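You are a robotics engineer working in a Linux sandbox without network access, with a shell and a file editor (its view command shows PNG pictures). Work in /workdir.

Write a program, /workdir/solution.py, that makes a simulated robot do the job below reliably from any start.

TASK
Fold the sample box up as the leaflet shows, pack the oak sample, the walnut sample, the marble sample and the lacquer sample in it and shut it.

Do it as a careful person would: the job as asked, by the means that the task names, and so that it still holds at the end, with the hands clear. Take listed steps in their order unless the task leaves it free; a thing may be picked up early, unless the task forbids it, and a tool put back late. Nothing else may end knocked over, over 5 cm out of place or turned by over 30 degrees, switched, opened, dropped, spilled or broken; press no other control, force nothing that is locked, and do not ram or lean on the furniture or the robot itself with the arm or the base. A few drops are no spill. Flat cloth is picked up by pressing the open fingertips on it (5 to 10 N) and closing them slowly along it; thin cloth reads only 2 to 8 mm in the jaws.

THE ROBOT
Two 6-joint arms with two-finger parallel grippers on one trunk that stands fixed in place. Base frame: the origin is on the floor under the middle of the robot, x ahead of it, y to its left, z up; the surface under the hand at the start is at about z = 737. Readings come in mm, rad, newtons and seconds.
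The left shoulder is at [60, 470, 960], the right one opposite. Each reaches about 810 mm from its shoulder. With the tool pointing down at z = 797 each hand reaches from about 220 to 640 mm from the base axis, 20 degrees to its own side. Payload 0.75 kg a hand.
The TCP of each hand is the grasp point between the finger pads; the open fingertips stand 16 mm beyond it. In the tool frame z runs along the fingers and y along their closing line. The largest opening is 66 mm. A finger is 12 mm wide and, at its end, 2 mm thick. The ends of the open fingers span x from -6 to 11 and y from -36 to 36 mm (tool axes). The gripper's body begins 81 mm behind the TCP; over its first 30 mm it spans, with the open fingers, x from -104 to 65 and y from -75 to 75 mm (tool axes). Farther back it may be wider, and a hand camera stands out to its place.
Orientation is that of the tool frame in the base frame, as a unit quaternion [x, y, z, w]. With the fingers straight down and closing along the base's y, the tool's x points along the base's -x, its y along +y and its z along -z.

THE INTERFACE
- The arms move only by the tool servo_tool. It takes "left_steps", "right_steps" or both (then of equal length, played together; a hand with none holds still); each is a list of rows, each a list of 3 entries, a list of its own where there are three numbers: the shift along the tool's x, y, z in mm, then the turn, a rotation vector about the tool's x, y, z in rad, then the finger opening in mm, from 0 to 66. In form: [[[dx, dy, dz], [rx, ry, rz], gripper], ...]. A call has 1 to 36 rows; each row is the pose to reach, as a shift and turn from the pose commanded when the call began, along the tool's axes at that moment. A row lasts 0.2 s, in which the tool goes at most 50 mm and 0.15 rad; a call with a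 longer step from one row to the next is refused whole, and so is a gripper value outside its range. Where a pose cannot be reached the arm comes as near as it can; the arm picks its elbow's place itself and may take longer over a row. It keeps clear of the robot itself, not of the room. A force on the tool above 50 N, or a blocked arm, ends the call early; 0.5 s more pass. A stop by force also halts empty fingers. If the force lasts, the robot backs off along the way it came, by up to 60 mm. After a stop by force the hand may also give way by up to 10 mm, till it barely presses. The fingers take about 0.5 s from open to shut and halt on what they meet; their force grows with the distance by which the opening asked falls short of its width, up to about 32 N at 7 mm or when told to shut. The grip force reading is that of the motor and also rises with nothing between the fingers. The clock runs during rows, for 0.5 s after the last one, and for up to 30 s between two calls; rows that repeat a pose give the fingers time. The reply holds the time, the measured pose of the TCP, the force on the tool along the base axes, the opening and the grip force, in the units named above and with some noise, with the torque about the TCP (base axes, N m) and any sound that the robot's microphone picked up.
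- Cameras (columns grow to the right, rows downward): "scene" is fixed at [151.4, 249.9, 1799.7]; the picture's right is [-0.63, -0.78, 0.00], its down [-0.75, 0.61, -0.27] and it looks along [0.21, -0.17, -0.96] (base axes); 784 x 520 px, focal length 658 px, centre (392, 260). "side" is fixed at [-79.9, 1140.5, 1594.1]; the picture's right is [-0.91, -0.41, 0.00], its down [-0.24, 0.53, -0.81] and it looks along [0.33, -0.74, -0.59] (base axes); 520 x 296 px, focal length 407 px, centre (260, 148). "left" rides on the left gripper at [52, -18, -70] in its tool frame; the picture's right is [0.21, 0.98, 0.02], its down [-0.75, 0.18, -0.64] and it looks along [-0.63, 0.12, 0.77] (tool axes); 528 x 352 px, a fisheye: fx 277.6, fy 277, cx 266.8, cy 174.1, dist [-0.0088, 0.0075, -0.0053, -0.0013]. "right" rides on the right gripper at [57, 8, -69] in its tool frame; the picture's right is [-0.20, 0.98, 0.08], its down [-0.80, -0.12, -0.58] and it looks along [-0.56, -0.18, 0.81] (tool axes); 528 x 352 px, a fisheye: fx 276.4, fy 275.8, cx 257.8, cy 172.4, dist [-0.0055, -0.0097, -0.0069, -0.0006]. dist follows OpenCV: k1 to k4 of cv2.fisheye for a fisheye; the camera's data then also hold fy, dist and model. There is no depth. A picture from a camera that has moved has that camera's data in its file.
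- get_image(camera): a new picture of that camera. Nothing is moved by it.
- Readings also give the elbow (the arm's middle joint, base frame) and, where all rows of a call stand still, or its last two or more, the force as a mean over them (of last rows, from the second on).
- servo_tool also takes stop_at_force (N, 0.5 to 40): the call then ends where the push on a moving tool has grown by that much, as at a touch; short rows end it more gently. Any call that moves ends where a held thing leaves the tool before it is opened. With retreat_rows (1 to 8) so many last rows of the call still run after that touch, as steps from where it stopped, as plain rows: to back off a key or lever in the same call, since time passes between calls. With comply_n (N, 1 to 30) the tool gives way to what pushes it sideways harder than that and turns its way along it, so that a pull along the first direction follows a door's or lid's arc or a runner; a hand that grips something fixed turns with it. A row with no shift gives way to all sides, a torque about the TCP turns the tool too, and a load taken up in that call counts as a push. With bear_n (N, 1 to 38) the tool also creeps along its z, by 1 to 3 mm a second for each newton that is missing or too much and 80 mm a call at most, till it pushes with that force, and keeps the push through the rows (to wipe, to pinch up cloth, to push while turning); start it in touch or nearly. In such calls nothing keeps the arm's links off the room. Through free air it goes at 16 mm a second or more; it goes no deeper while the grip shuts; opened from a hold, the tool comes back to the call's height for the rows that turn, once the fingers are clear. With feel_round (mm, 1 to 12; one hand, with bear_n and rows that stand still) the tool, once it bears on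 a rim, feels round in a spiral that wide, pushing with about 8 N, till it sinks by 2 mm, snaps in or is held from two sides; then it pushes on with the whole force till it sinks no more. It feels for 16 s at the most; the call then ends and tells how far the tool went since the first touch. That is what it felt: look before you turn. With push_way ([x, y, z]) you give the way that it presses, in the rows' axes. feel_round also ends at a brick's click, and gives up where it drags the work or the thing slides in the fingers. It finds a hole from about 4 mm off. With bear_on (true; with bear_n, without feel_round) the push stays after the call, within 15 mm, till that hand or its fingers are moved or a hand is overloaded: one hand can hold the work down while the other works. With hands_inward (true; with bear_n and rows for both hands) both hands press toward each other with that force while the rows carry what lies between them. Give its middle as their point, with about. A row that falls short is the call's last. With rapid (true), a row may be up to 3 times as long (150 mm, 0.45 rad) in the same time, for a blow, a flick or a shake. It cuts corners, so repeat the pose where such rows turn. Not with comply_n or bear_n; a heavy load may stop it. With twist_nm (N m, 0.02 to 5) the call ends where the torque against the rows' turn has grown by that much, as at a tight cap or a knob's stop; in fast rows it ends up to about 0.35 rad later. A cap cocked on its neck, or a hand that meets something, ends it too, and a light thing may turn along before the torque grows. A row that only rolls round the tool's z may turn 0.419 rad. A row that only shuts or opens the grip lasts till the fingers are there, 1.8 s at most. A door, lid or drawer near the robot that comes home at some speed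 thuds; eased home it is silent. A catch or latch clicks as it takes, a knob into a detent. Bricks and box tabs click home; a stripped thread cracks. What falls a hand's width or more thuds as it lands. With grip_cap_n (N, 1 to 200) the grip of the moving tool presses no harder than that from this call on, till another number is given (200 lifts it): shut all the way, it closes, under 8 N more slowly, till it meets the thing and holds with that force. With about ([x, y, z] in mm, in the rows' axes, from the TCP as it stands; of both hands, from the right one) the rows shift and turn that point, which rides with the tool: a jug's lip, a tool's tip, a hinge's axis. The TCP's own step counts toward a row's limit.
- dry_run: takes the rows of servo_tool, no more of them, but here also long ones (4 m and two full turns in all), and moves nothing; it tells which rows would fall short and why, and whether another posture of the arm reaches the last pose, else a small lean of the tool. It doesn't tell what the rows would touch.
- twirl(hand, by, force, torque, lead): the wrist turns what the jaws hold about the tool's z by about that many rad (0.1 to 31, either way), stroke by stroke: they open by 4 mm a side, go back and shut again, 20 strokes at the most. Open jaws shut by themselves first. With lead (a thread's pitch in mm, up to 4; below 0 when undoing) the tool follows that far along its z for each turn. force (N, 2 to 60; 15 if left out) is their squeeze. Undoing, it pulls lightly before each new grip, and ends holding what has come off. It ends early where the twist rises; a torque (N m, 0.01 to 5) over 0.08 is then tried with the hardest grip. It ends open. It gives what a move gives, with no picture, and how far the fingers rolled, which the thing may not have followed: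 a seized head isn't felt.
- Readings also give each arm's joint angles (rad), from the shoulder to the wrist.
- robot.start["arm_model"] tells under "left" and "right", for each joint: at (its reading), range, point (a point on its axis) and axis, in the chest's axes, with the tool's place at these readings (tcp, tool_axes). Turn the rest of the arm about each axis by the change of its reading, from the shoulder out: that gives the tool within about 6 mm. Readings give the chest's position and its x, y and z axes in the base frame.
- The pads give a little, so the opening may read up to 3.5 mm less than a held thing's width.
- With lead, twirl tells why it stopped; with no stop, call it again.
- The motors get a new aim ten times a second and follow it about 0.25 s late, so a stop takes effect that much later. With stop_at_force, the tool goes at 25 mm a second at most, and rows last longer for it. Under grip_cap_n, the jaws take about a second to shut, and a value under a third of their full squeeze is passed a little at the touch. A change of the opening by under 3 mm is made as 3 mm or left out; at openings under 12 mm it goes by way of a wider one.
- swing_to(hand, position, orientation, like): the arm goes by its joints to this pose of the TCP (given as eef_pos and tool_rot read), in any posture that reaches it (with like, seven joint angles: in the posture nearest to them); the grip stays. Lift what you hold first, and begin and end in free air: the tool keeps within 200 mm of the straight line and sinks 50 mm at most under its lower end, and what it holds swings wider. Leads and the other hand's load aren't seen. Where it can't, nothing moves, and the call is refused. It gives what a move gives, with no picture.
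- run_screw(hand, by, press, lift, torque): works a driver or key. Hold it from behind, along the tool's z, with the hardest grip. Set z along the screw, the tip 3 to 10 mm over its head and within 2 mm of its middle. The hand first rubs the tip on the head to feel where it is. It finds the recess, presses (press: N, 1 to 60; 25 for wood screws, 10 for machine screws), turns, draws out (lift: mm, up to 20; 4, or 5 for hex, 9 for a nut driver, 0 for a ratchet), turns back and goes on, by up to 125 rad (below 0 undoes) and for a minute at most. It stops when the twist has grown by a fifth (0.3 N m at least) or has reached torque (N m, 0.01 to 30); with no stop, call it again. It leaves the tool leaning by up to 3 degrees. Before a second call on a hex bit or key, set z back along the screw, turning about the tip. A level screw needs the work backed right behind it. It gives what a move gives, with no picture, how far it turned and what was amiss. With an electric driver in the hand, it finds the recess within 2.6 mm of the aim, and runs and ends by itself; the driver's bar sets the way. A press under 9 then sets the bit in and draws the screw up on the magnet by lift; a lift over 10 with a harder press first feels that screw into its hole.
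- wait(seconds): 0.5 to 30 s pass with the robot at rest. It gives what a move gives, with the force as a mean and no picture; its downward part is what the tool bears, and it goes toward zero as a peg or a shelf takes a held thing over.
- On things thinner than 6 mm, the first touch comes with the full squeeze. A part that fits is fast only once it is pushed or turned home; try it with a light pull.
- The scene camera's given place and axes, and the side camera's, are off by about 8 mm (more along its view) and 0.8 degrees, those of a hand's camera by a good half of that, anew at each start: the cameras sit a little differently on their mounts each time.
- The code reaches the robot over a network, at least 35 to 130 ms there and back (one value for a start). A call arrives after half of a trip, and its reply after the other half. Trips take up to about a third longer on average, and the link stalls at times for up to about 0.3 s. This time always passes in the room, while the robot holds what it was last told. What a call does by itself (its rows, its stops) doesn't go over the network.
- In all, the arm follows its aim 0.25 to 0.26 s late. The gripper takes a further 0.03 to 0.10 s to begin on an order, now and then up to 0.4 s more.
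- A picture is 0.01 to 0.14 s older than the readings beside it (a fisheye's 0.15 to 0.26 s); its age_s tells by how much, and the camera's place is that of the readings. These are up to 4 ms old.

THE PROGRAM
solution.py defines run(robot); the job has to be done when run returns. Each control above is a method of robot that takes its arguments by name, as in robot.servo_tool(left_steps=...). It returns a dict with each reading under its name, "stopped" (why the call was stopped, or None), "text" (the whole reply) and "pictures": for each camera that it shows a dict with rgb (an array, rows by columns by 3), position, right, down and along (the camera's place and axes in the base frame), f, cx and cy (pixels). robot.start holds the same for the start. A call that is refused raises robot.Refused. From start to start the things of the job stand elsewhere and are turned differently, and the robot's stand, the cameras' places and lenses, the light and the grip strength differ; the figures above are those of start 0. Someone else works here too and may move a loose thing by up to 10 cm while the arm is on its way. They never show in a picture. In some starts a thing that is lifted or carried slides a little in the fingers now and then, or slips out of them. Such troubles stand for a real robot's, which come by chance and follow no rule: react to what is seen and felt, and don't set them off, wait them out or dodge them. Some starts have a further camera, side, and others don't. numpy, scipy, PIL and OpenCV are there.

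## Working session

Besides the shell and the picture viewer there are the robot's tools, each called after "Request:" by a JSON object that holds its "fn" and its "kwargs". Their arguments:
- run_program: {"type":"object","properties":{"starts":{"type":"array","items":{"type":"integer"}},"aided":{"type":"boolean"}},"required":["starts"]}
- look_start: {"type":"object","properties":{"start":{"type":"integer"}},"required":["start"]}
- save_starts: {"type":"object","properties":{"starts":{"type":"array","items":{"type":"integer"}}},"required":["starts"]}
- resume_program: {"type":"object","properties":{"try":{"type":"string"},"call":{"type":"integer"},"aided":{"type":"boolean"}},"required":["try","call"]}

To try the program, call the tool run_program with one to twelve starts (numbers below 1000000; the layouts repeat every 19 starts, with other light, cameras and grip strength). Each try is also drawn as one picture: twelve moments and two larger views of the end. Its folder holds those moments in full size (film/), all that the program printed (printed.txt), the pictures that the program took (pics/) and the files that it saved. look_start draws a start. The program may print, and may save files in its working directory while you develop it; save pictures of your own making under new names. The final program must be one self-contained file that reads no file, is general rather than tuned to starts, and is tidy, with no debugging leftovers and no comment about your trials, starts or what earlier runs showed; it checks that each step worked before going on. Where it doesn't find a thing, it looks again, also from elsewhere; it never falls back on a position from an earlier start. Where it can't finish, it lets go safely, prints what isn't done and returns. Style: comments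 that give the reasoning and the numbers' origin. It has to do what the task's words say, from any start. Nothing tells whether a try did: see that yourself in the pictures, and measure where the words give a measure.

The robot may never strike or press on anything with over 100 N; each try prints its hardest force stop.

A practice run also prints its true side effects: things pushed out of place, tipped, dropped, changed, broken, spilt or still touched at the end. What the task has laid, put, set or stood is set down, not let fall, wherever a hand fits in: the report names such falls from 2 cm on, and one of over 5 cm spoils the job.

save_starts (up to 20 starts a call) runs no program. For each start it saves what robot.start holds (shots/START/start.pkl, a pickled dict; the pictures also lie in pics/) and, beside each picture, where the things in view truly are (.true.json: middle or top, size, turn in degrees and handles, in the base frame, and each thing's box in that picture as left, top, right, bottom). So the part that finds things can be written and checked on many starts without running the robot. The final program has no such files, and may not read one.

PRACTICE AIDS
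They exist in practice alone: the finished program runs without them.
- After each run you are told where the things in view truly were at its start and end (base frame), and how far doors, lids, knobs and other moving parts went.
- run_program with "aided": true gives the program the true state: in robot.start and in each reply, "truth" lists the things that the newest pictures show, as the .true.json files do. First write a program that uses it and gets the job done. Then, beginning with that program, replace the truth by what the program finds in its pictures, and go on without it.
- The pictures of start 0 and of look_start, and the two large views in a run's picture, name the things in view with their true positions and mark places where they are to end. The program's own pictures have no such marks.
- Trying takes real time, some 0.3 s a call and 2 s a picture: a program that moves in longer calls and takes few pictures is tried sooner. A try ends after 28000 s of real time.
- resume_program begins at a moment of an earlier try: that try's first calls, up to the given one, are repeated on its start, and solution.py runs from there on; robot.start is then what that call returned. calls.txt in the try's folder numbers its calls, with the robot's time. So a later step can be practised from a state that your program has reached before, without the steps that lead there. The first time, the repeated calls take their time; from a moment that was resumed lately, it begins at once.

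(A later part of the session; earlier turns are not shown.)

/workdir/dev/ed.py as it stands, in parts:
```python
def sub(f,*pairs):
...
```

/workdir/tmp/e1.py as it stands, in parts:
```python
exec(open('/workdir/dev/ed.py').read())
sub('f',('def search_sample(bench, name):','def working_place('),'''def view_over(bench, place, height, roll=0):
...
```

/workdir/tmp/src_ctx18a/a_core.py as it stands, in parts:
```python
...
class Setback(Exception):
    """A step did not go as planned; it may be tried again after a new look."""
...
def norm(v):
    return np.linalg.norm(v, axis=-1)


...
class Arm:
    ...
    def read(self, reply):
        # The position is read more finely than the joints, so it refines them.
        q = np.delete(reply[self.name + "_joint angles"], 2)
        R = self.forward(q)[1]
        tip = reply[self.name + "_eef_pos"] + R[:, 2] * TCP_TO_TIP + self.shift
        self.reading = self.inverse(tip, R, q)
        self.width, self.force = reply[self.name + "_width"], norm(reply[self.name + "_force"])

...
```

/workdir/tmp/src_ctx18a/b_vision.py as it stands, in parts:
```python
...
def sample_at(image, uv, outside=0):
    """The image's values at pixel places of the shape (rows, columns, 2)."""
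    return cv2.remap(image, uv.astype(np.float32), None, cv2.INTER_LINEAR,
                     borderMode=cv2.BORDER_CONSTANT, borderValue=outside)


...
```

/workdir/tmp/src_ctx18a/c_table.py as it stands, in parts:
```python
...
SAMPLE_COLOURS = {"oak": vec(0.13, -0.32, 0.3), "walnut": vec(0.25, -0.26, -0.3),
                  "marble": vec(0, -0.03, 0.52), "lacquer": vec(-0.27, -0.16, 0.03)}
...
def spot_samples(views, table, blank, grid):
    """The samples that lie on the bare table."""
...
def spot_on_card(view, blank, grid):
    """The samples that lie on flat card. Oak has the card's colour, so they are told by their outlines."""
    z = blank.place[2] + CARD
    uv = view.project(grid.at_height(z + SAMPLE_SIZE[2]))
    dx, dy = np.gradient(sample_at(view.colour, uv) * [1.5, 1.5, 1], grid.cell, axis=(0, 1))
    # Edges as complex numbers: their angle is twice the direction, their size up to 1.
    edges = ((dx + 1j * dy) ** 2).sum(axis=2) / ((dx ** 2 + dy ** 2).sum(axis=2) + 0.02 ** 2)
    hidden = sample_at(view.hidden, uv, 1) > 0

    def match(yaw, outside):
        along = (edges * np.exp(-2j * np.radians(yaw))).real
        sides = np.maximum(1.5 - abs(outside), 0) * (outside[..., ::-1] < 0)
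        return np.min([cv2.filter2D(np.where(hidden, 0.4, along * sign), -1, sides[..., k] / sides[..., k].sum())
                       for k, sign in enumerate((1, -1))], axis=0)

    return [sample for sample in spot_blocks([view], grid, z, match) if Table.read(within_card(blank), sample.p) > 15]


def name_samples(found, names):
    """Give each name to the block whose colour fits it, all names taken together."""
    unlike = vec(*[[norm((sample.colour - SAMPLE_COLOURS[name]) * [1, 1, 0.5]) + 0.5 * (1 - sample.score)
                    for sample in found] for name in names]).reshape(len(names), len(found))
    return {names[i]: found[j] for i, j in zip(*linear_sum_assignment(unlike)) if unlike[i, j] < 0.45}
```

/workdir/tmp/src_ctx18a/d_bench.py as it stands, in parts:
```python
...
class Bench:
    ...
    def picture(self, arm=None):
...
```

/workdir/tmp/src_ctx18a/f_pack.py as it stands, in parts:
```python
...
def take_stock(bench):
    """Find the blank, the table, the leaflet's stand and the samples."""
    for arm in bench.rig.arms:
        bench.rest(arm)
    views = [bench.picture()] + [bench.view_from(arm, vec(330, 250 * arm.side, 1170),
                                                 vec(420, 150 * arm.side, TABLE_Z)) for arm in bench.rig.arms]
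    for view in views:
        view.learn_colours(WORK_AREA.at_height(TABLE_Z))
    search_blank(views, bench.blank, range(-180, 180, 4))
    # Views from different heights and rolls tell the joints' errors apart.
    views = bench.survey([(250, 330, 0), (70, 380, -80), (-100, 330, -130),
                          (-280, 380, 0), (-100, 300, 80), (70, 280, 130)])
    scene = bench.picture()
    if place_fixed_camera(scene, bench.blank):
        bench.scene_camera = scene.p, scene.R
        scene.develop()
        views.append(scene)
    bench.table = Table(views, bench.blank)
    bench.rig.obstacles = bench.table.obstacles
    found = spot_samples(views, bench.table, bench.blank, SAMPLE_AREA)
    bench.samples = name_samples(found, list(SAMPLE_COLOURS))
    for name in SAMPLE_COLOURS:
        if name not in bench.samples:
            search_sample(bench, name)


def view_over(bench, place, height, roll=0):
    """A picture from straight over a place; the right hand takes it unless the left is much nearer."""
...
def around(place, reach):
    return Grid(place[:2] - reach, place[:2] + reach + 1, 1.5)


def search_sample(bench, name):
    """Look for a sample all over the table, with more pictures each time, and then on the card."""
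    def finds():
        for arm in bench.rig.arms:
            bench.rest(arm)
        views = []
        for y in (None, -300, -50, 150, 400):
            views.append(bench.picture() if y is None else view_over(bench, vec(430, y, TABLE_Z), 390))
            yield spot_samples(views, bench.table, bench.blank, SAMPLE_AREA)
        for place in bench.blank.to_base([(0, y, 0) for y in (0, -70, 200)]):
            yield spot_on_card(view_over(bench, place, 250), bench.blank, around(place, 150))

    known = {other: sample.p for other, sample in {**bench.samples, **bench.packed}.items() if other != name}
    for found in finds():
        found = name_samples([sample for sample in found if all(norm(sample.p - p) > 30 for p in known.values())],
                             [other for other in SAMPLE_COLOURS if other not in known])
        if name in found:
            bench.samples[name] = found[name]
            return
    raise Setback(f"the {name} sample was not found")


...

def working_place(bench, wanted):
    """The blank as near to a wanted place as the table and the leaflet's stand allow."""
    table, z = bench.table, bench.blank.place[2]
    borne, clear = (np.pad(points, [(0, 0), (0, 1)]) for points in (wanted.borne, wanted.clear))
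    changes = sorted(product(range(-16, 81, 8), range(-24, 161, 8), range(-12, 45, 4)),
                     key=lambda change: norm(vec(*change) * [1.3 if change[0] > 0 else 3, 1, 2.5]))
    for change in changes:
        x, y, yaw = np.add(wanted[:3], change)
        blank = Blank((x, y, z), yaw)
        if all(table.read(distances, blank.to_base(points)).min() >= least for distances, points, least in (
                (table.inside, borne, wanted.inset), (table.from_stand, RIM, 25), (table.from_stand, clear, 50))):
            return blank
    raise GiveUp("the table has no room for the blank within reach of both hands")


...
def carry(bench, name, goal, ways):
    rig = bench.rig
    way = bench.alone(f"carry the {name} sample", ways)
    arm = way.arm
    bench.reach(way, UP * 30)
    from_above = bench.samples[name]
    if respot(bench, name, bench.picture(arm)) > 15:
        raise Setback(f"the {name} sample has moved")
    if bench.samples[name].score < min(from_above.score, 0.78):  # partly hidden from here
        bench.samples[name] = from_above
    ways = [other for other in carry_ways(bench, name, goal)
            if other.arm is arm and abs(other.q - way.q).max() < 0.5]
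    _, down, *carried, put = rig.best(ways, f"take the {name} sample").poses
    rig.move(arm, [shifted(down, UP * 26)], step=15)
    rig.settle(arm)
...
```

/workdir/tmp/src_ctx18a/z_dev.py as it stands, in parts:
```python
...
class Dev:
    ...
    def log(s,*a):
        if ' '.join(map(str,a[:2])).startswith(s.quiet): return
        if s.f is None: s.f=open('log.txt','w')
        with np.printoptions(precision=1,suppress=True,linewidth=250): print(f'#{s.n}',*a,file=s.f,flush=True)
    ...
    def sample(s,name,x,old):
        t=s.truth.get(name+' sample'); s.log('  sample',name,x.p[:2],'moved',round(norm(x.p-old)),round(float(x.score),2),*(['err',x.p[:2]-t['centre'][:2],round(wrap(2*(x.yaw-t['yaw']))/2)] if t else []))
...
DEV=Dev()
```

```bash
cd /workdir && cat > tmp/e18.py <<'EOF'
exec(open('/workdir/dev/ed.py').read())
sub('f',
'''        if name not in bench.samples:
            search_sample(bench, name)''','''        if name not in bench.samples:
            sight_sample(bench, name)''',
'''def search_sample(bench, name):
    """Look for a sample all over the table, with more pictures each time, and then on the card."""''',
'''def likely_places(bench, name):
    """Where a sample may lie: where it last was, else what more and more pictures of table and card suggest."""''',
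('    known = {other: sample.p for other, sample in {**bench.samples','def working_place'),
'''    if name in bench.samples:
        yield bench.samples[name].p
    known = {other: sample.p for other, sample in {**bench.samples, **bench.packed}.items() if other != name}
    ruled_out = list(known.values())
    for found in finds():
        found = name_samples([sample for sample in found if all(norm(sample.p - p) > 30 for p in ruled_out)],
                             [other for other in SAMPLE_COLOURS if other not in known])
        if name in found:
            ruled_out.append(found[name].p)
            yield found[name].p


def respot(bench, name, view, place):
    """Update a sample from a close view of a place; tells how far from there it lies."""
    found = (spot_samples([view], bench.table, bench.blank, around(place, 75))
             + spot_on_card(view, bench.blank, around(place, 75)))
    found = [sample for sample in found if norm(sample.p - place) < 35]
    if not found:
        DEV.log("respot failed", name, place)  # DEV
        return np.inf
    bench.samples[name] = found[0]
    DEV.sample(name, found[0], place)  # DEV
    return norm(found[0].p - place)


def sight_sample(bench, name):
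    """See exactly where a sample lies now: it may have been moved, and from afar raised card can pass for it."""
    for place in likely_places(bench, name):
        for roll in (0, 60, -60):  # the fingers and the hand's shadow fall elsewhere each time
            if respot(bench, name, view_over(bench, place, 230, roll), place) < np.inf:
                return
    raise Setback(f"the {name} sample was not found")


''',
'respot(bench, name, bench.picture(arm)) > 15','respot(bench, name, bench.picture(arm), from_above.p) > 15')
sub('c',
'''    dx, dy = np.gradient(sample_at(view.colour, uv) * [1.5, 1.5, 1], grid.cell, axis=(0, 1))
''','''    # Walnut is as dark as shaded card and differs from it only in tint, which is faint and grainy.
    colour = sample_at(view.colour, uv)
    colour[..., :2] = 3 * cv2.GaussianBlur(colour[..., :2], (0, 0), 0.8)
    dx, dy = np.gradient(colour, grid.cell, axis=(0, 1))
''')
EOF
python3 tmp/e18.py && grep -n "respot(\|search_sample" src/*.py && cat src/z_dev.py | sed -n 1,80p && cat dev/mk.py
```

```text
src/f_pack.py:80:def respot(bench, name, view, place):
src/f_pack.py:97:            if respot(bench, name, view_over(bench, place, 230, roll), place) < np.inf:
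src/f_pack.py:339:    if respot(bench, name, bench.picture(arm), from_above.p) > 15:
import pickle, time, zlib, base64, traceback
def freeze(o,top=False):
    if isinstance(o,Arm) and not top: return ('@arm',o.name)
    if isinstance(o,Rig): return ('@rig',[freeze(a.__dict__) for a in o.arms],{k:v for k,v in o.__dict__.items() if k not in('robot','arms','left','right')})
    if isinstance(o,View): return ('@obj','View',freeze({k:v for k,v in o.__dict__.items() if k in 'arm rgb focal centre fisheye p R robot_balls reading width on_tool'.split()}))
    if isinstance(o,(Bench,Blank,Table)): return ('@obj',type(o).__name__,freeze({k:v for k,v in o.__dict__.items() if k!='sightings'}))
    if isinstance(o,Way): return None
    if hasattr(o,'_fields'): return ('@nt',type(o).__name__,[freeze(x) for x in o])
    if isinstance(o,dict): return {k:freeze(v) for k,v in o.items()}
    if isinstance(o,(list,tuple)): return type(o)(freeze(x) for x in o)
    if isinstance(o,np.ndarray): return o.astype(np.float16) if o.size>20000 and o.dtype==float else o.copy()
    return o
def thaw(o,C):
    if isinstance(o,tuple) and o and isinstance(o[0],str) and o[0][:1]=='@':
        if o[0]=='@arm': return getattr(C['rig'],o[1])
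        if o[0]=='@nt': return globals()[o[1]](*thaw(o[2],C))
        if o[0]=='@rig':
            r=C['rig']=Rig.__new__(Rig); r.__dict__.update(o[2]); r.robot=C.get('robot'); r.arms=[Arm.__new__(Arm) for _ in o[1]]; r.left,r.right=r.arms
            for a,d in zip(r.arms,o[1]): a.__dict__.update(thaw(d,C))
            return r
        k=globals()[o[1]]; x=k.__new__(k); x.__dict__.update(thaw(o[2],C))
        if k is Bench: [a.__dict__.setdefault('drift',np.zeros(3)) for a in x.rig.arms]
        if k is Bench: x.sightings=[]; x.__dict__.setdefault('touches',[]); x.setbacks=0; x.__dict__.setdefault('last_unsure',{}); x.__dict__.setdefault('put_aside',set()); x.unsure=x.unsure if isinstance(x.unsure,dict) else {n:x.blank.angle[n]+25 for n in x.unsure}
        return x
    if isinstance(o,dict): return {k:thaw(v,C) for k,v in o.items()}
    if isinstance(o,(list,tuple)): return type(o)(thaw(x,C) for x in o)
    if isinstance(o,np.ndarray) and o.dtype==np.float16: return o.astype(float)
    return o
def abbr(n): return dict(flap='FL',lid='L').get(n) or ''.join(w[0] for w in n.split()).upper()
class Dev:
    n=0; truth={}; f=None; t=0; STATE=None; first=0; last=99; cheat=False; k=0; match=None; quiet=('plan press','plan look','plan rest','plan take','plan fold','plan raise','plan swing')
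    def log(s,*a):
        if ' '.join(map(str,a[:2])).startswith(s.quiet): return
        if s.f is None: s.f=open('log.txt','w')
        with np.printoptions(precision=1,suppress=True,linewidth=250): print(f'#{s.n}',*a,file=s.f,flush=True)
    def reply(s,control,r):
        s.n+=1; s.t=r.get('t',s.t); s.take(r); s.force={k:r.get(k+'_force',s.force.get(k)) for k in('left','right','left_grip','right_grip')}
        for l in r['text'].split('\n'):
            if l and not l.startswith(('t:','left_','right_','chest','left joints','right joints','taken','stops so far','every row')): s.log('!!',control,l[:160])
    def take(s,r):
        s.fresh={t['name'].replace('sample box ','').replace('lid ',''):dict(t,n=s.n) for t in r.get('truth',[])}; s.truth=dict(s.truth,**s.fresh)
    def save(s,name,obj): open(name+'.pkz','wb').write(zlib.compress(pickle.dumps(obj),1))
    def slow(s,b,arm,poses,cams=(),**k):
        for i,p in enumerate(poses):
            b.rig.move(arm,[p],**k); s.state(b,f'{i} F{np.round(s.force[arm.name]).astype(int)}',arm)
            for c in cams: b.rig.call('get_image',camera=c)
    jf=None
    def moved(s,a,free):
        if s.jf is None: s.jf=open('joints.txt','w')
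        print(s.n,a.side,int(free),int(a.command_known),*np.r_[a.goal_q,a.q,a.command+a.offset,a.heading,a.trim,a.push,a.lead(a.q,0)].round(5),file=s.jf,flush=True)
    def mark(s,b,i,name): s.save(name,(freeze(b),i,s.n,s.truth))
    force={}
    def begin(s,b):
        s.take(b.rig.robot.start)
        if s.STATE:
            st,s.first,s.n,s.truth=pickle.loads(zlib.decompress(base64.b64decode(s.STATE))); b=thaw(st,dict(robot=b.rig.robot))
        return b
    def step(s,b,i,what):
        if not s.first<=i<=s.last+1: return True
        s.save(f'state_{i}',(freeze(b),i,s.n,s.truth)); s.log('=====',i,what,f't={s.t:.0f}'); return i>s.last
    setbacks=0; patience=4
    def give_up(s,e):
        s.setbacks+='sample' not in str(e); return s.setbacks>=s.patience
    def off(s,k):
        t=s.truth.get('sample box')
        if not t: return ''
        d=-k.to_box(vec(*t['centre'][:2],t['foot_top_z'][0]))
        return f"err {d[0]:.0f},{d[1]:.0f},{d[2]:.0f},{wrap(k.yaw-t['yaw']):.0f}".replace('-0','0')+(f" tilt{t['tilt']}" if t['tilt'] else '')
    said={}; pull=0; tips=False
    def angles(s,k=None):
        out=[]
        for n in PANELS:
            t=s.fresh.get(n,{}).get('now')
            if t is None: continue
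            bad=k and abs(k.angle[n]-t)>3.5
            if abs(t-s.said.get(n,0))>1.9 or bad: s.said[n]=t; out.append(f"{abbr(n)}={t:.0f}"+(f"(est {k.angle[n]:.0f})" if bad else ''))
        return ' '.join(out)
    def state(s,b,tag,a):
        B=rot_z(b.blank.yaw); f=lambda v:','.join(str(round(x)) for x in v)
        s.log(' ',tag,f'lag {f((a.pose.p-a.goal.p)@B)} push {f(a.push@B)} w{a.width:.1f} F{a.force:.0f}',s.off(b.blank),s.angles(),*([b.blank.to_box(a.pose.p+k*a.pose.R[:,1]*a.width/2) for k in(1,-1)] if s.tips else []))
"""mk.py [final] [extra.py|code|state_N.pkz] : build solution.py from src/*.py"""
import sys,glob,re,base64,pickle,zlib
final='final' in sys.argv
src=''.join(open(f).read() for f in sorted(glob.glob('/workdir/src/[a-y]_*.py')))
if final: src=''.join(l for l in src.splitlines(True) if not l.rstrip().endswith('# DEV'))
else:
    src+=open('/workdir/src/z_dev.py').read()
    for a in sys.argv[1:]:
        if a.endswith('.pkz'): d=open(a,'rb').read(); src+=f'\nDEV.STATE={base64.b64encode(d)!r}\n'; print('resume at call',pickle.loads(zlib.decompress(d))[2])
        else: src+='\n'+(open(a).read() if a.endswith('.py') else a)+'\n'
open('/workdir/solution.py','w').write(src); compile(src,'solution.py','exec'); print(len(src.splitlines()),'lines')
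```

```bash
cd /workdir && cat > tmp/inj.py <<'EOF'
DEV.patience=16
_respot=respot; _miss=[0]
def respot(bench,name,view,place):
    if name=='walnut' and 'oak' in bench.packed and norm(place-bench.blank.place)<80 and _miss[0]<3:
        _miss[0]+=1; keep=bench.samples[name]; _respot(bench,name,view,place); bench.samples[name]=keep; DEV.log('FORCED MISS'); return np.inf
    return _respot(bench,name,view,place)
EOF
python3 dev/mk.py tmp/inj.py
```

```text
2752 lines
```

Request:
{"fn": "run_program", "kwargs": {"starts": [3007,3012,3014,2000,2007], "aided": true}}

```text
start 3007: the program ran to its end; ended at 2253 s after 999 calls; force stops 0; side effects: none; picture: runs/138_start3007/film.png
truly, at the start (base frame, mm): sample box middle [304.0, 249.0, 746.0], turned 48.0 degrees; oak sample middle [579.0, 3.0, 753.0], turned 156.0 degrees; sample box inside top [303.0, 250.0, 748.0], turned 48.0 degrees; walnut sample middle [547.0, -100.0, 753.0], turned -81.0 degrees; marble sample middle [604.0, 117.0, 753.0], turned -145.0 degrees; lacquer sample middle [442.0, -23.0, 753.0], turned 88.0 degrees; sample box left front ear middle [311.0, 88.0, 746.0], turned to -0.0 degrees (shut 90.0, open 0.0); sample box front wall middle [387.0, 176.0, 746.0], turned to -0.0 degrees (shut 90.0, open 0.0); sample box right side middle [381.0, 336.0, 746.0], turned to 0.0 degrees (shut 90.0, open 0.0); sample box right front ear middle [465.0, 261.0, 746.0], turned to -0.0 degrees (shut 90.0, open 0.0); sample box wall top middle [407.0, 157.0, 746.0], turned to -0.0 degrees (shut 90.0, open 0.0); sample box inner wall middle [427.0, 140.0, 746.0], turned to 0.0 degrees (shut 90.0, open 0.0); sample box back wall middle [221.0, 323.0, 746.0], turned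 to -0.0 degrees (shut 90.0, open 0.0); sample box left side middle [227.0, 163.0, 746.0], turned to 0.0 degrees (shut 90.0, open 0.0); sample box right back ear middle [298.0, 409.0, 746.0], turned to 0.0 degrees (shut 90.0, open 0.0); sample box left back ear middle [145.0, 236.0, 746.0], turned to 0.0 degrees (shut 90.0, open 0.0)
truly, at the end (base frame, mm): sample box middle [416.0, -21.0, 746.0], turned 8.0 degrees; oak sample middle [447.0, 18.0, 756.0], turned -172.0 degrees; sample box inside top [416.0, -20.0, 748.0], turned 8.0 degrees; walnut sample middle [377.0, 12.0, 756.0], turned 8.0 degrees; marble sample middle [391.0, -55.0, 756.0], turned -172.0 degrees; lacquer sample middle [457.0, -46.0, 756.0], turned -172.0 degrees; leaflet middle [492.0, 554.0, 877.0], turned -49.0 degrees; sample box left front ear middle [366.0, -113.0, 771.0], turned to 89.6 degrees (shut 90.0, open 0.0); sample box wall top middle [428.0, -104.0, 794.0], turned to 88.6 degrees (shut 90.0, open 0.0); sample box front wall middle [428.0, -107.0, 770.0], turned to 89.4 degrees (shut 90.0, open 0.0); sample box inner wall middle [427.0, -100.0, 771.0], turned to 90.5 degrees (shut 90.0, open 0.0); sample box lid flap middle [427.0, -96.0, 775.0], turned to 86.9 degrees (shut 90.0, open 0.0); sample box left back ear middle [340.0, 52.0, 770.0], turned to 89.4 degrees (shut 90.0, open 0.0); sample box back wall middle [404.0, 65.0, 770.0], turned to 87.3 degrees (shut 90.0, open 0.0); sample box right front ear middle [490.0, -95.0, 771.0], turned to 89.6 degrees (shut 90.0, open 0.0); sample box left side middle [325.0, -34.0, 770.0], turned to 89.6 degrees (shut 90.0, open 0.0)
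truly, parts that move: sample box left front ear turns from 90 (shut) to 0 (open) degrees: -0 at the start, -3.6 to 143.1 on the way, 89.6 at the end; sample box front wall turns from 90 (shut) to 0 (open) degrees: -0 at the start, -0.1 to 92.4 on the way, 89.4 at the end; sample box right side turns from 90 (shut) to 0 (open) degrees: 0 at the start, 0 to 134.8 on the way, 89.6 at the end; sample box right front ear turns from 90 (shut) to 0 (open) degrees: -0 at the start, -1.6 to 150.9 on the way, 89.6 at the end; sample box wall top turns from 90 (shut) to 0 (open) degrees: -0 at the start, -0 to 93.9 on the way, 88.6 at the end; sample box inner wall turns from 90 (shut) to 0 (open) degrees: 0 at the start, -0.4 to 124.2 on the way, 90.5 at the end; sample box back wall turns from 90 (shut) to 0 (open) degrees: -0 at the start, -1.5 to 90.6 on the way, 87.3 at the end; sample box left side turns from 90 (shut) to 0 (open) degrees: 0 at the start, 0 to 136.2 on the way, 89.6 at the end

start 3012: the program ran to its end; ended at 2021 s after 849 calls; force stops 0; side effects: none; picture: runs/138_start3012/film.png
truly, at the start (base frame, mm): sample box middle [321.0, 123.0, 738.0], turned 24.0 degrees; oak sample middle [632.0, -154.0, 745.0], turned 67.0 degrees; sample box inside top [321.0, 124.0, 740.0], turned 24.0 degrees; walnut sample middle [515.0, 144.0, 745.0], turned -55.0 degrees; marble sample middle [453.0, -104.0, 745.0], turned -92.0 degrees; lacquer sample middle [536.0, -8.0, 745.0], turned 119.0 degrees; sample box right side middle [427.0, 170.0, 738.0], turned to 0.0 degrees (shut 90.0, open 0.0); sample box right back ear middle [381.0, 271.0, 738.0], turned to 0.0 degrees (shut 90.0, open 0.0); sample box back wall middle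 [276.0, 224.0, 738.0], turned to -0.0 degrees (shut 90.0, open 0.0); sample box inner wall middle [389.0, -28.0, 738.0], turned to 0.0 degrees (shut 90.0, open 0.0); sample box left front ear middle [262.0, -27.0, 738.0], turned to -0.0 degrees (shut 90.0, open 0.0); sample box wall top middle [378.0, -3.0, 738.0], turned to -0.0 degrees (shut 90.0, open 0.0); sample box front wall middle [367.0, 22.0, 738.0], turned to -0.0 degrees (shut 90.0, open 0.0); sample box right front ear middle [473.0, 68.0, 738.0], turned to -0.0 degrees (shut 90.0, open 0.0); sample box right lid wing middle [327.0, 366.0, 738.0], turned to 0.0 degrees (shut 90.0, open 0.0); sample box lid middle [232.0, 320.0, 738.0], turned to 0.0 degrees (shut 90.0, open 0.0)
truly, at the end (base frame, mm): sample box middle [398.0, -42.0, 738.0], turned 1.0 degrees; oak sample middle [429.0, -1.0, 748.0], turned 180.0 degrees; sample box inside top [398.0, -41.0, 740.0], turned 1.0 degrees; walnut sample middle [361.0, -1.0, 748.0], turned 0.0 degrees; marble sample middle [363.0, -71.0, 748.0], turned 2.0 degrees; lacquer sample middle [429.0, -71.0, 748.0], turned -179.0 degrees; leaflet middle [585.0, 408.0, 869.0], turned -50.0 degrees; sample box left front ear middle [337.0, -127.0, 763.0], turned to 89.6 degrees (shut 90.0, open 0.0); sample box wall top middle [400.0, -126.0, 786.0], turned to 88.2 degrees (shut 90.0, open 0.0); sample box front wall middle [400.0, -129.0, 762.0], turned to 89.4 degrees (shut 90.0, open 0.0); sample box inner wall middle [400.0, -122.0, 763.0], turned to 90.9 degrees (shut 90.0, open 0.0); sample box lid flap middle [400.0, -118.0, 766.0], turned to 86.9 degrees (shut 90.0, open 0.0); sample box right front ear middle [462.0, -125.0, 763.0], turned to 89.6 degrees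 (shut 90.0, open 0.0); sample box left side middle [307.0, -44.0, 762.0], turned to 89.2 degrees (shut 90.0, open 0.0); sample box left lid wing middle [312.0, -40.0, 767.0], turned to 92.8 degrees (shut 90.0, open 0.0); sample box left back ear middle [332.0, 40.0, 762.0], turned to 89.4 degrees (shut 90.0, open 0.0)
truly, parts that move: sample box right side turns from 90 (shut) to 0 (open) degrees: 0 at the start, 0 to 134.2 on the way, 89.2 at the end; sample box right back ear turns from 90 (shut) to 0 (open) degrees: 0 at the start, -0.3 to 156.7 on the way, 89.4 at the end; sample box back wall turns from 90 (shut) to 0 (open) degrees: -0 at the start, -2.1 to 90.6 on the way, 87.4 at the end; sample box inner wall turns from 90 (shut) to 0 (open) degrees: 0 at the start, -0.4 to 127.8 on the way, 90.9 at the end; sample box left front ear turns from 90 (shut) to 0 (open) degrees: -0 at the start, -0.4 to 142.7 on the way, 89.6 at the end; sample box wall top turns from 90 (shut) to 0 (open) degrees: -0 at the start, -0.2 to 93.9 on the way, 88.2 at the end; sample box front wall turns from 90 (shut) to 0 (open) degrees: -0 at the start, -1 to 90.6 on the way, 89.4 at the end; sample box right front ear turns from 90 (shut) to 0 (open) degrees: -0 at the start, -0.4 to 146.1 on the way, 89.6 at the end

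start 3014: the program ran to its end; ended at 2130 s after 957 calls; force stops 0; side effects: none; picture: runs/138_start3014/film.png
truly, at the start (base frame, mm): sample box middle [275.0, 244.0, 739.0], turned 43.0 degrees; oak sample middle [517.0, 18.0, 746.0], turned -51.0 degrees; sample box inside top [274.0, 245.0, 740.0], turned 43.0 degrees; walnut sample middle [426.0, 23.0, 746.0], turned -90.0 degrees; marble sample middle [566.0, 128.0, 746.0], turned -27.0 degrees; lacquer sample middle [546.0, 226.0, 746.0], turned -101.0 degrees; sample box left front ear middle [268.0, 82.0, 739.0], turned to -0.0 degrees (shut 90.0, open 0.0); sample box right back ear middle [284.0, 403.0, 739.0], turned to 0.0 degrees (shut 90.0, open 0.0); sample box right side middle [360.0, 323.0, 739.0], turned to 0.0 degrees (shut 90.0, open 0.0); sample box inner wall middle [388.0, 123.0, 739.0], turned to 0.0 degrees (shut 90.0, open 0.0); leaflet middle [486.0, 574.0, 870.0], turned -42.0 degrees; sample box wall top middle [370.0, 143.0, 739.0], turned to -0.0 degrees (shut 90.0, open 0.0); sample box back wall middle [200.0, 324.0, 739.0], turned to -0.0 degrees (shut 90.0, open 0.0); sample box front wall middle [351.0, 163.0, 739.0], turned to -0.0 degrees (shut 90.0, open 0.0); sample box right lid wing middle [202.0, 476.0, 739.0], turned to 0.0 degrees (shut 90.0, open 0.0); sample box left side middle [191.0, 164.0, 739.0], turned to 0.0 degrees (shut 90.0, open 0.0)
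truly, at the end (base frame, mm): sample box middle [425.0, 10.0, 739.0], turned 15.0 degrees; oak sample middle [448.0, 60.0, 749.0], turned 17.0 degrees; sample box inside top [424.0, 11.0, 740.0], turned 15.0 degrees; walnut sample middle [382.0, 46.0, 749.0], turned 15.0 degrees; marble sample middle [401.0, -20.0, 749.0], turned 16.0 degrees; lacquer sample middle [468.0, -11.0, 749.0], turned -165.0 degrees; leaflet middle [486.0, 574.0, 870.0], turned -42.0 degrees; sample box left front ear middle [387.0, -87.0, 763.0], turned to 89.6 degrees (shut 90.0, open 0.0); sample box back wall middle [401.0, 94.0, 763.0], turned to 87.4 degrees (shut 90.0, open 0.0); sample box left back ear middle [340.0, 73.0, 763.0], turned to 89.4 degrees (shut 90.0, open 0.0); sample box wall top middle [447.0, -71.0, 787.0], turned to 89.6 degrees (shut 90.0, open 0.0); sample box right back ear middle [465.0, 107.0, 763.0], turned to 89.4 degrees (shut 90.0, open 0.0); sample box front wall middle [448.0, -74.0, 763.0], turned to 89.4 degrees (shut 90.0, open 0.0); sample box inner wall middle [446.0, -67.0, 763.0], turned to 89.6 degrees (shut 90.0, open 0.0); sample box lid flap middle [445.0, -63.0, 767.0], turned to 86.9 degrees (shut 90.0, open 0.0); sample box left side middle [336.0, -15.0, 763.0], turned to 89.5 degrees (shut 90.0, open 0.0)
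truly, parts that move: sample box left front ear turns from 90 (shut) to 0 (open) degrees: -0 at the start, -0 to 145.8 on the way, 89.6 at the end; sample box right back ear turns from 90 (shut) to 0 (open) degrees: 0 at the start, -0.9 to 155 on the way, 89.4 at the end; sample box right side turns from 90 (shut) to 0 (open) degrees: 0 at the start, 0 to 134.7 on the way, 89.6 at the end; sample box inner wall turns from 90 (shut) to 0 (open) degrees: 0 at the start, -0.4 to 122.3 on the way, 89.6 at the end; sample box wall top turns from 90 (shut) to 0 (open) degrees: -0 at the start, -0.1 to 93.8 on the way, 89.6 at the end; sample box back wall turns from 90 (shut) to 0 (open) degrees: -0 at the start, -1.9 to 90.6 on the way, 87.4 at the end; sample box front wall turns from 90 (shut) to 0 (open) degrees: -0 at the start, -0.1 to 90.6 on the way, 89.4 at the end; sample box right lid wing turns from 90 (shut) to 0 (open) degrees: 0 at the start, -0.3 to 149.9 on the way, 89 at the end

start 2000: the program ran to its end; ended at 1921 s after 822 calls; force stops 0; side effects: none; picture: runs/138_start2000/film.png
truly, at the start (base frame, mm): sample box middle [304.0, 249.0, 746.0], turned 48.0 degrees; oak sample middle [579.0, 3.0, 753.0], turned 156.0 degrees; sample box inside top [303.0, 250.0, 748.0], turned 48.0 degrees; walnut sample middle [547.0, -100.0, 753.0], turned -81.0 degrees; marble sample middle [604.0, 117.0, 753.0], turned -145.0 degrees; lacquer sample middle [442.0, -23.0, 753.0], turned 88.0 degrees; sample box right side middle [381.0, 336.0, 746.0], turned to 0.0 degrees (shut 90.0, open 0.0); sample box right front ear middle [465.0, 261.0, 746.0], turned to -0.0 degrees (shut 90.0, open 0.0); sample box front wall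 middle [387.0, 176.0, 746.0], turned to -0.0 degrees (shut 90.0, open 0.0); sample box left front ear middle [311.0, 88.0, 746.0], turned to -0.0 degrees (shut 90.0, open 0.0); sample box wall top middle [407.0, 157.0, 746.0], turned to -0.0 degrees (shut 90.0, open 0.0); sample box inner wall middle [427.0, 140.0, 746.0], turned to 0.0 degrees (shut 90.0, open 0.0); sample box right back ear middle [298.0, 409.0, 746.0], turned to 0.0 degrees (shut 90.0, open 0.0); sample box back wall middle [221.0, 323.0, 746.0], turned to -0.0 degrees (shut 90.0, open 0.0); sample box left side middle [227.0, 163.0, 746.0], turned to 0.0 degrees (shut 90.0, open 0.0); leaflet middle [492.0, 554.0, 877.0], turned -49.0 degrees
truly, at the end (base frame, mm): sample box middle [404.0, -8.0, 746.0], turned 12.0 degrees; oak sample middle [432.0, 44.0, 756.0], turned -167.0 degrees; sample box inside top [404.0, -6.0, 748.0], turned 12.0 degrees; walnut sample middle [367.0, 27.0, 756.0], turned 10.0 degrees; marble sample middle [445.0, -27.0, 756.0], turned -169.0 degrees; lacquer sample middle [381.0, -41.0, 756.0], turned -169.0 degrees; leaflet middle [492.0, 554.0, 877.0], turned -49.0 degrees; sample box left front ear middle [360.0, -103.0, 771.0], turned to 89.6 degrees (shut 90.0, open 0.0); sample box wall top middle [422.0, -90.0, 794.0], turned to 88.3 degrees (shut 90.0, open 0.0); sample box back wall middle [386.0, 78.0, 770.0], turned to 87.4 degrees (shut 90.0, open 0.0); sample box front wall middle [422.0, -93.0, 770.0], turned to 89.4 degrees (shut 90.0, open 0.0); sample box left back ear middle [324.0, 60.0, 770.0], turned to 89.4 degrees (shut 90.0, open 0.0); sample box inner wall middle [421.0, -86.0, 771.0], turned to 90.8 degrees (shut 90.0, open 0.0); sample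 box lid flap middle [420.0, -82.0, 775.0], turned to 86.9 degrees (shut 90.0, open 0.0); sample box right back ear middle [451.0, 87.0, 770.0], turned to 89.4 degrees (shut 90.0, open 0.0); sample box left side middle [315.0, -27.0, 770.0], turned to 89.6 degrees (shut 90.0, open 0.0)
truly, parts that move: sample box right side turns from 90 (shut) to 0 (open) degrees: 0 at the start, 0 to 134.3 on the way, 89.5 at the end; sample box right front ear turns from 90 (shut) to 0 (open) degrees: -0 at the start, -1.4 to 149.7 on the way, 89.6 at the end; sample box front wall turns from 90 (shut) to 0 (open) degrees: -0 at the start, -0.1 to 92.4 on the way, 89.4 at the end; sample box left front ear turns from 90 (shut) to 0 (open) degrees: -0 at the start, -0 to 142.9 on the way, 89.6 at the end; sample box wall top turns from 90 (shut) to 0 (open) degrees: -0 at the start, -0 to 94.1 on the way, 88.3 at the end; sample box inner wall turns from 90 (shut) to 0 (open) degrees: 0 at the start, -0.2 to 124.5 on the way, 90.8 at the end; sample box right back ear turns from 90 (shut) to 0 (open) degrees: 0 at the start, -0.3 to 157.1 on the way, 89.4 at the end; sample box back wall turns from 90 (shut) to 0 (open) degrees: -0 at the start, -3 to 90.6 on the way, 87.4 at the end

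start 2007: the program ran to its end; ended at 2187 s after 943 calls; force stops 0; side effects: none; picture: runs/138_start2007/film.png
truly, at the start (base frame, mm): sample box middle [275.0, 244.0, 739.0], turned 43.0 degrees; oak sample middle [517.0, 18.0, 746.0], turned -51.0 degrees; sample box inside top [274.0, 245.0, 740.0], turned 43.0 degrees; walnut sample middle [426.0, 23.0, 746.0], turned -90.0 degrees; marble sample middle [566.0, 128.0, 746.0], turned -27.0 degrees; lacquer sample middle [546.0, 226.0, 746.0], turned -101.0 degrees; sample box right side middle [360.0, 323.0, 739.0], turned to 0.0 degrees (shut 90.0, open 0.0); sample box right front ear middle [437.0, 241.0, 739.0], turned to -0.0 degrees (shut 90.0, open 0.0); sample box left front ear middle [268.0, 83.0, 739.0], turned to -0.0 degrees (shut 90.0, open 0.0); sample box right back ear middle [284.0, 403.0, 739.0], turned to 0.0 degrees (shut 90.0, open 0.0); sample box inner wall middle [388.0, 123.0, 739.0], turned to 0.0 degrees (shut 90.0, open 0.0); sample box front wall middle [351.0, 163.0, 739.0], turned to -0.0 degrees (shut 90.0, open 0.0); sample box wall top middle [370.0, 143.0, 739.0], turned to -0.0 degrees (shut 90.0, open 0.0); sample box back wall middle [200.0, 324.0, 739.0], turned to -0.0 degrees (shut 90.0, open 0.0); leaflet middle [486.0, 574.0, 870.0], turned -42.0 degrees; sample box right lid wing middle [202.0, 476.0, 739.0], turned to 0.0 degrees (shut 90.0, open 0.0)
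truly, at the end (base frame, mm): sample box middle [427.0, 19.0, 739.0], turned 17.0 degrees; oak sample middle [450.0, 67.0, 749.0], turned 18.0 degrees; sample box inside top [426.0, 21.0, 740.0], turned 17.0 degrees; walnut sample middle [386.0, 50.0, 749.0], turned 17.0 degrees; marble sample middle [406.0, -10.0, 749.0], turned 17.0 degrees; lacquer sample middle [472.0, 3.0, 749.0], turned -163.0 degrees; leaflet middle [486.0, 574.0, 870.0], turned -42.0 degrees; sample box back wall middle [401.0, 103.0, 763.0], turned to 87.4 degrees (shut 90.0, open 0.0); sample box left back ear middle [340.0, 80.0, 763.0], turned to 89.4 degrees (shut 90.0, open 0.0); sample box left front ear middle [391.0, -79.0, 763.0], turned to 89.6 degrees (shut 90.0, open 0.0); sample box right back ear middle [464.0, 118.0, 763.0], turned to 89.4 degrees (shut 90.0, open 0.0); sample box wall top middle [451.0, -61.0, 787.0], turned to 91.3 degrees (shut 90.0, open 0.0); sample box front wall middle [452.0, -64.0, 763.0], turned to 89.4 degrees (shut 90.0, open 0.0); sample box inner wall middle [450.0, -57.0, 763.0], turned to 87.8 degrees (shut 90.0, open 0.0); sample box lid flap middle [449.0, -53.0, 767.0], turned to 86.9 degrees (shut 90.0, open 0.0); sample box left side middle [339.0, -8.0, 763.0], turned to 89.4 degrees (shut 90.0, open 0.0)
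truly, parts that move: sample box right side turns from 90 (shut) to 0 (open) degrees: 0 at the start, 0 to 134 on the way, 89.6 at the end; sample box right front ear turns from 90 (shut) to 0 (open) degrees: -0 at the start, -3.3 to 155.8 on the way, 89.6 at the end; sample box left front ear turns from 90 (shut) to 0 (open) degrees: -0 at the start, -1.5 to 144.8 on the way, 89.6 at the end; sample box right back ear turns from 90 (shut) to 0 (open) degrees: 0 at the start, 0 to 157.6 on the way, 89.4 at the end; sample box inner wall turns from 90 (shut) to 0 (open) degrees: 0 at the start, -0.6 to 108.2 on the way, 87.8 at the end; sample box front wall turns from 90 (shut) to 0 (open) degrees: -0 at the start, -0.1 to 93.3 on the way, 89.4 at the end; sample box wall top turns from 90 (shut) to 0 (open) degrees: -0 at the start, -0.1 to 95.2 on the way, 91.3 at the end; sample box back wall turns from 90 (shut) to 0 (open) degrees: -0 at the start, -3.2 to 90.6 on the way, 87.4 at the end
```

```bash
cd /workdir && for d in runs/138_*; do echo "== $d"; grep -h "SETBACK" $d/log.txt | cut -c1-110; sed -n '/===== 15/,/===== 16/p' $d/log.txt | grep "sample\|respot\|FORCED" | cut -c1-110; done; python3 dev/mk.py final; cp solution.py tmp/final_d.py; grep -c "DEV" solution.py; awk 'length>120' solution.py | wc -l
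```

```text
== runs/138_start2000
#66 SETBACK the lacquer sample has moved
#699 ===== 15 pack the walnut sample t=1632
#701   sample walnut [ 561.5 -230. ] moved 2 0.97 err [-2.5  0. ] 2
#701 plan carry the walnut sample right (0, 0, 1, 0) 8 8
#704   sample walnut [ 561.5 -228.5] moved 2 0.96 err [-2.5  1.5] 2
#716   sample walnut [364.4  34.4] moved 0 0.97 err [-2.6  2.4] 1
#718   sample walnut [364.4  31.4] moved 3 0.71 err [-2.6 -0.6] -1
#718 FORCED MISS
#720   sample walnut [364.4  32.9] moved 2 0.74 err [-2.6  0.9] -1
#720 FORCED MISS
#723   sample walnut [365.9  32.9] moved 2 0.75 err [-1.1  0.9] -1
#723 FORCED MISS
#739   sample walnut [364.8  33.4] moved 2 0.75 err [-2.2  1.4] -1
#739 ===== 16 pack the marble sample t=1717
== runs/138_start2007
#319 SETBACK the left side did not come up
#602 SETBACK no hand reaches to fold the front wall
#801 ===== 15 pack the walnut sample t=1845
#804   sample walnut [ 631.5 -111.5] moved 2 0.96 err [-4.5 -8.5] 0
#804 plan carry the walnut sample right (36, 0, 1, 0) 4 4
#810   sample walnut [ 627.  -111.5] moved 4 0.73 err [-9.  -8.5] 0
#822   sample walnut [384.1  51.6] moved 0 0.96 err [ 0.1 -6.4] 0
#824   sample walnut [385.6  54.6] moved 3 0.8 err [ 1.6 -3.4] 0
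#824 FORCED MISS
#826   sample walnut [384.1  53.1] moved 2 0.84 err [ 0.1 -4.9] 0
#826 FORCED MISS
#829   sample walnut [384.1  54.6] moved 3 0.81 err [ 0.1 -3.4] 0
#829 FORCED MISS
#833 respot failed walnut [276.  285.  738.9]
#835 respot failed walnut [276.  285.  738.9]
#837 respot failed walnut [276.  285.  738.9]
#852   sample walnut [384.5  56.1] moved 3 0.81 err [ 0.5 -1.9] 0
#852 ===== 16 pack the marble sample t=1968
== runs/138_start3007
#225 SETBACK the blank does not get to its place
#234 SETBACK the blank does not get to its place
#243 SETBACK the blank does not get to its place
#387 SETBACK the left side did not come up
#846 ===== 15 pack the walnut sample t=1901
#848   sample walnut [ 560. -233.] moved 0 0.97 err [-2.  0.] 1
#848 plan carry the walnut sample right (0, 0, 1, 0) 10 10
#853   sample walnut [ 561.5 -231.5] moved 2 0.97 err [-0.5  1.5] 1
#866   sample walnut [375.7  19.5] moved 0 0.97 err [0.7 3.5] 0
#868   sample walnut [374.2  16.5] moved 3 0.69 err [-0.8  0.5] 0
#868 FORCED MISS
#870 respot failed walnut [375.7  19.5 747.9]
#870 FORCED MISS
#872   sample walnut [374.2  18. ] moved 2 0.74 err [-0.8  2. ] 0
#872 FORCED MISS
#876 respot failed walnut [489.  243.  743.8]
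#878 respot failed walnut [489.  243.  743.8]
#880 respot failed walnut [489.  243.  743.8]
#886 respot failed walnut [492.  198.  743.8]
#888 respot failed walnut [492.  198.  743.8]
#890 respot failed walnut [492.  198.  743.8]
#903   sample walnut [373.5  17.1] moved 0 0.66 err [-1.5  1.1] 0
#903 ===== 16 pack the marble sample t=2028
== runs/138_start3012
#246 SETBACK the left side did not come up
#513 SETBACK the inner wall did not come up
#720 ===== 15 pack the walnut sample t=1726
#722   sample walnut [626. -66.] moved 8 0.96 err [-2. -2.] 0
#722 plan carry the walnut sample right (36, 0, 1, 0) 3 3
#728   sample walnut [627.5 -64.5] moved 2 0.88 err [-0.5 -0.5] 0
#741   sample walnut [361.2   3.1] moved 0 0.96 err [ 1.2 -1.9] 0
#743   sample walnut [359.7   4.6] moved 2 0.73 err [-0.3 -0.4] 0
#743 FORCED MISS
#745   sample walnut [359.7   4.6] moved 2 0.76 err [-0.3 -0.4] 0
#745 FORCED MISS
#747   sample walnut [358.2   4.6] moved 3 0.78 err [-1.8 -0.4] 0
#747 FORCED MISS
#763   sample walnut [359.8   4.7] moved 2 0.78 err [-0.2 -0.3] 0
#763 ===== 16 pack the marble sample t=1815
== runs/138_start3014
#626 SETBACK no hand reaches to fold the front wall
#814 ===== 15 pack the walnut sample t=1798
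#816   sample walnut [ 631.5 -113. ] moved 3 0.95 err [-4.5 -9. ] -1
#816 plan carry the walnut sample right (36, 0, 1, 0) 4 4
#822   sample walnut [ 628.5 -113. ] moved 3 0.97 err [-7.5 -9. ] -1
#837   sample walnut [387.6  41.4] moved 0 0.95 err [  0.6 -10.6] 0
#839   sample walnut [386.1  47.4] moved 6 0.84 err [-0.9 -4.6] -1
#839 FORCED MISS
#841   sample walnut [384.6  45.9] moved 5 0.85 err [-2.4 -6.1] -1
#841 FORCED MISS
#844   sample walnut [386.1  45.9] moved 5 0.86 err [-0.9 -6.1] -1
#844 FORCED MISS
#848 respot failed walnut [291.   51.  739.3]
#850 respot failed walnut [291.   51.  739.3]
#852 respot failed walnut [291.   51.  739.3]
#866   sample walnut [386.4  46.6] moved 2 0.84 err [-0.6 -5.4] -1
#866 ===== 16 pack the marble sample t=1912
2594 lines
0
0
```

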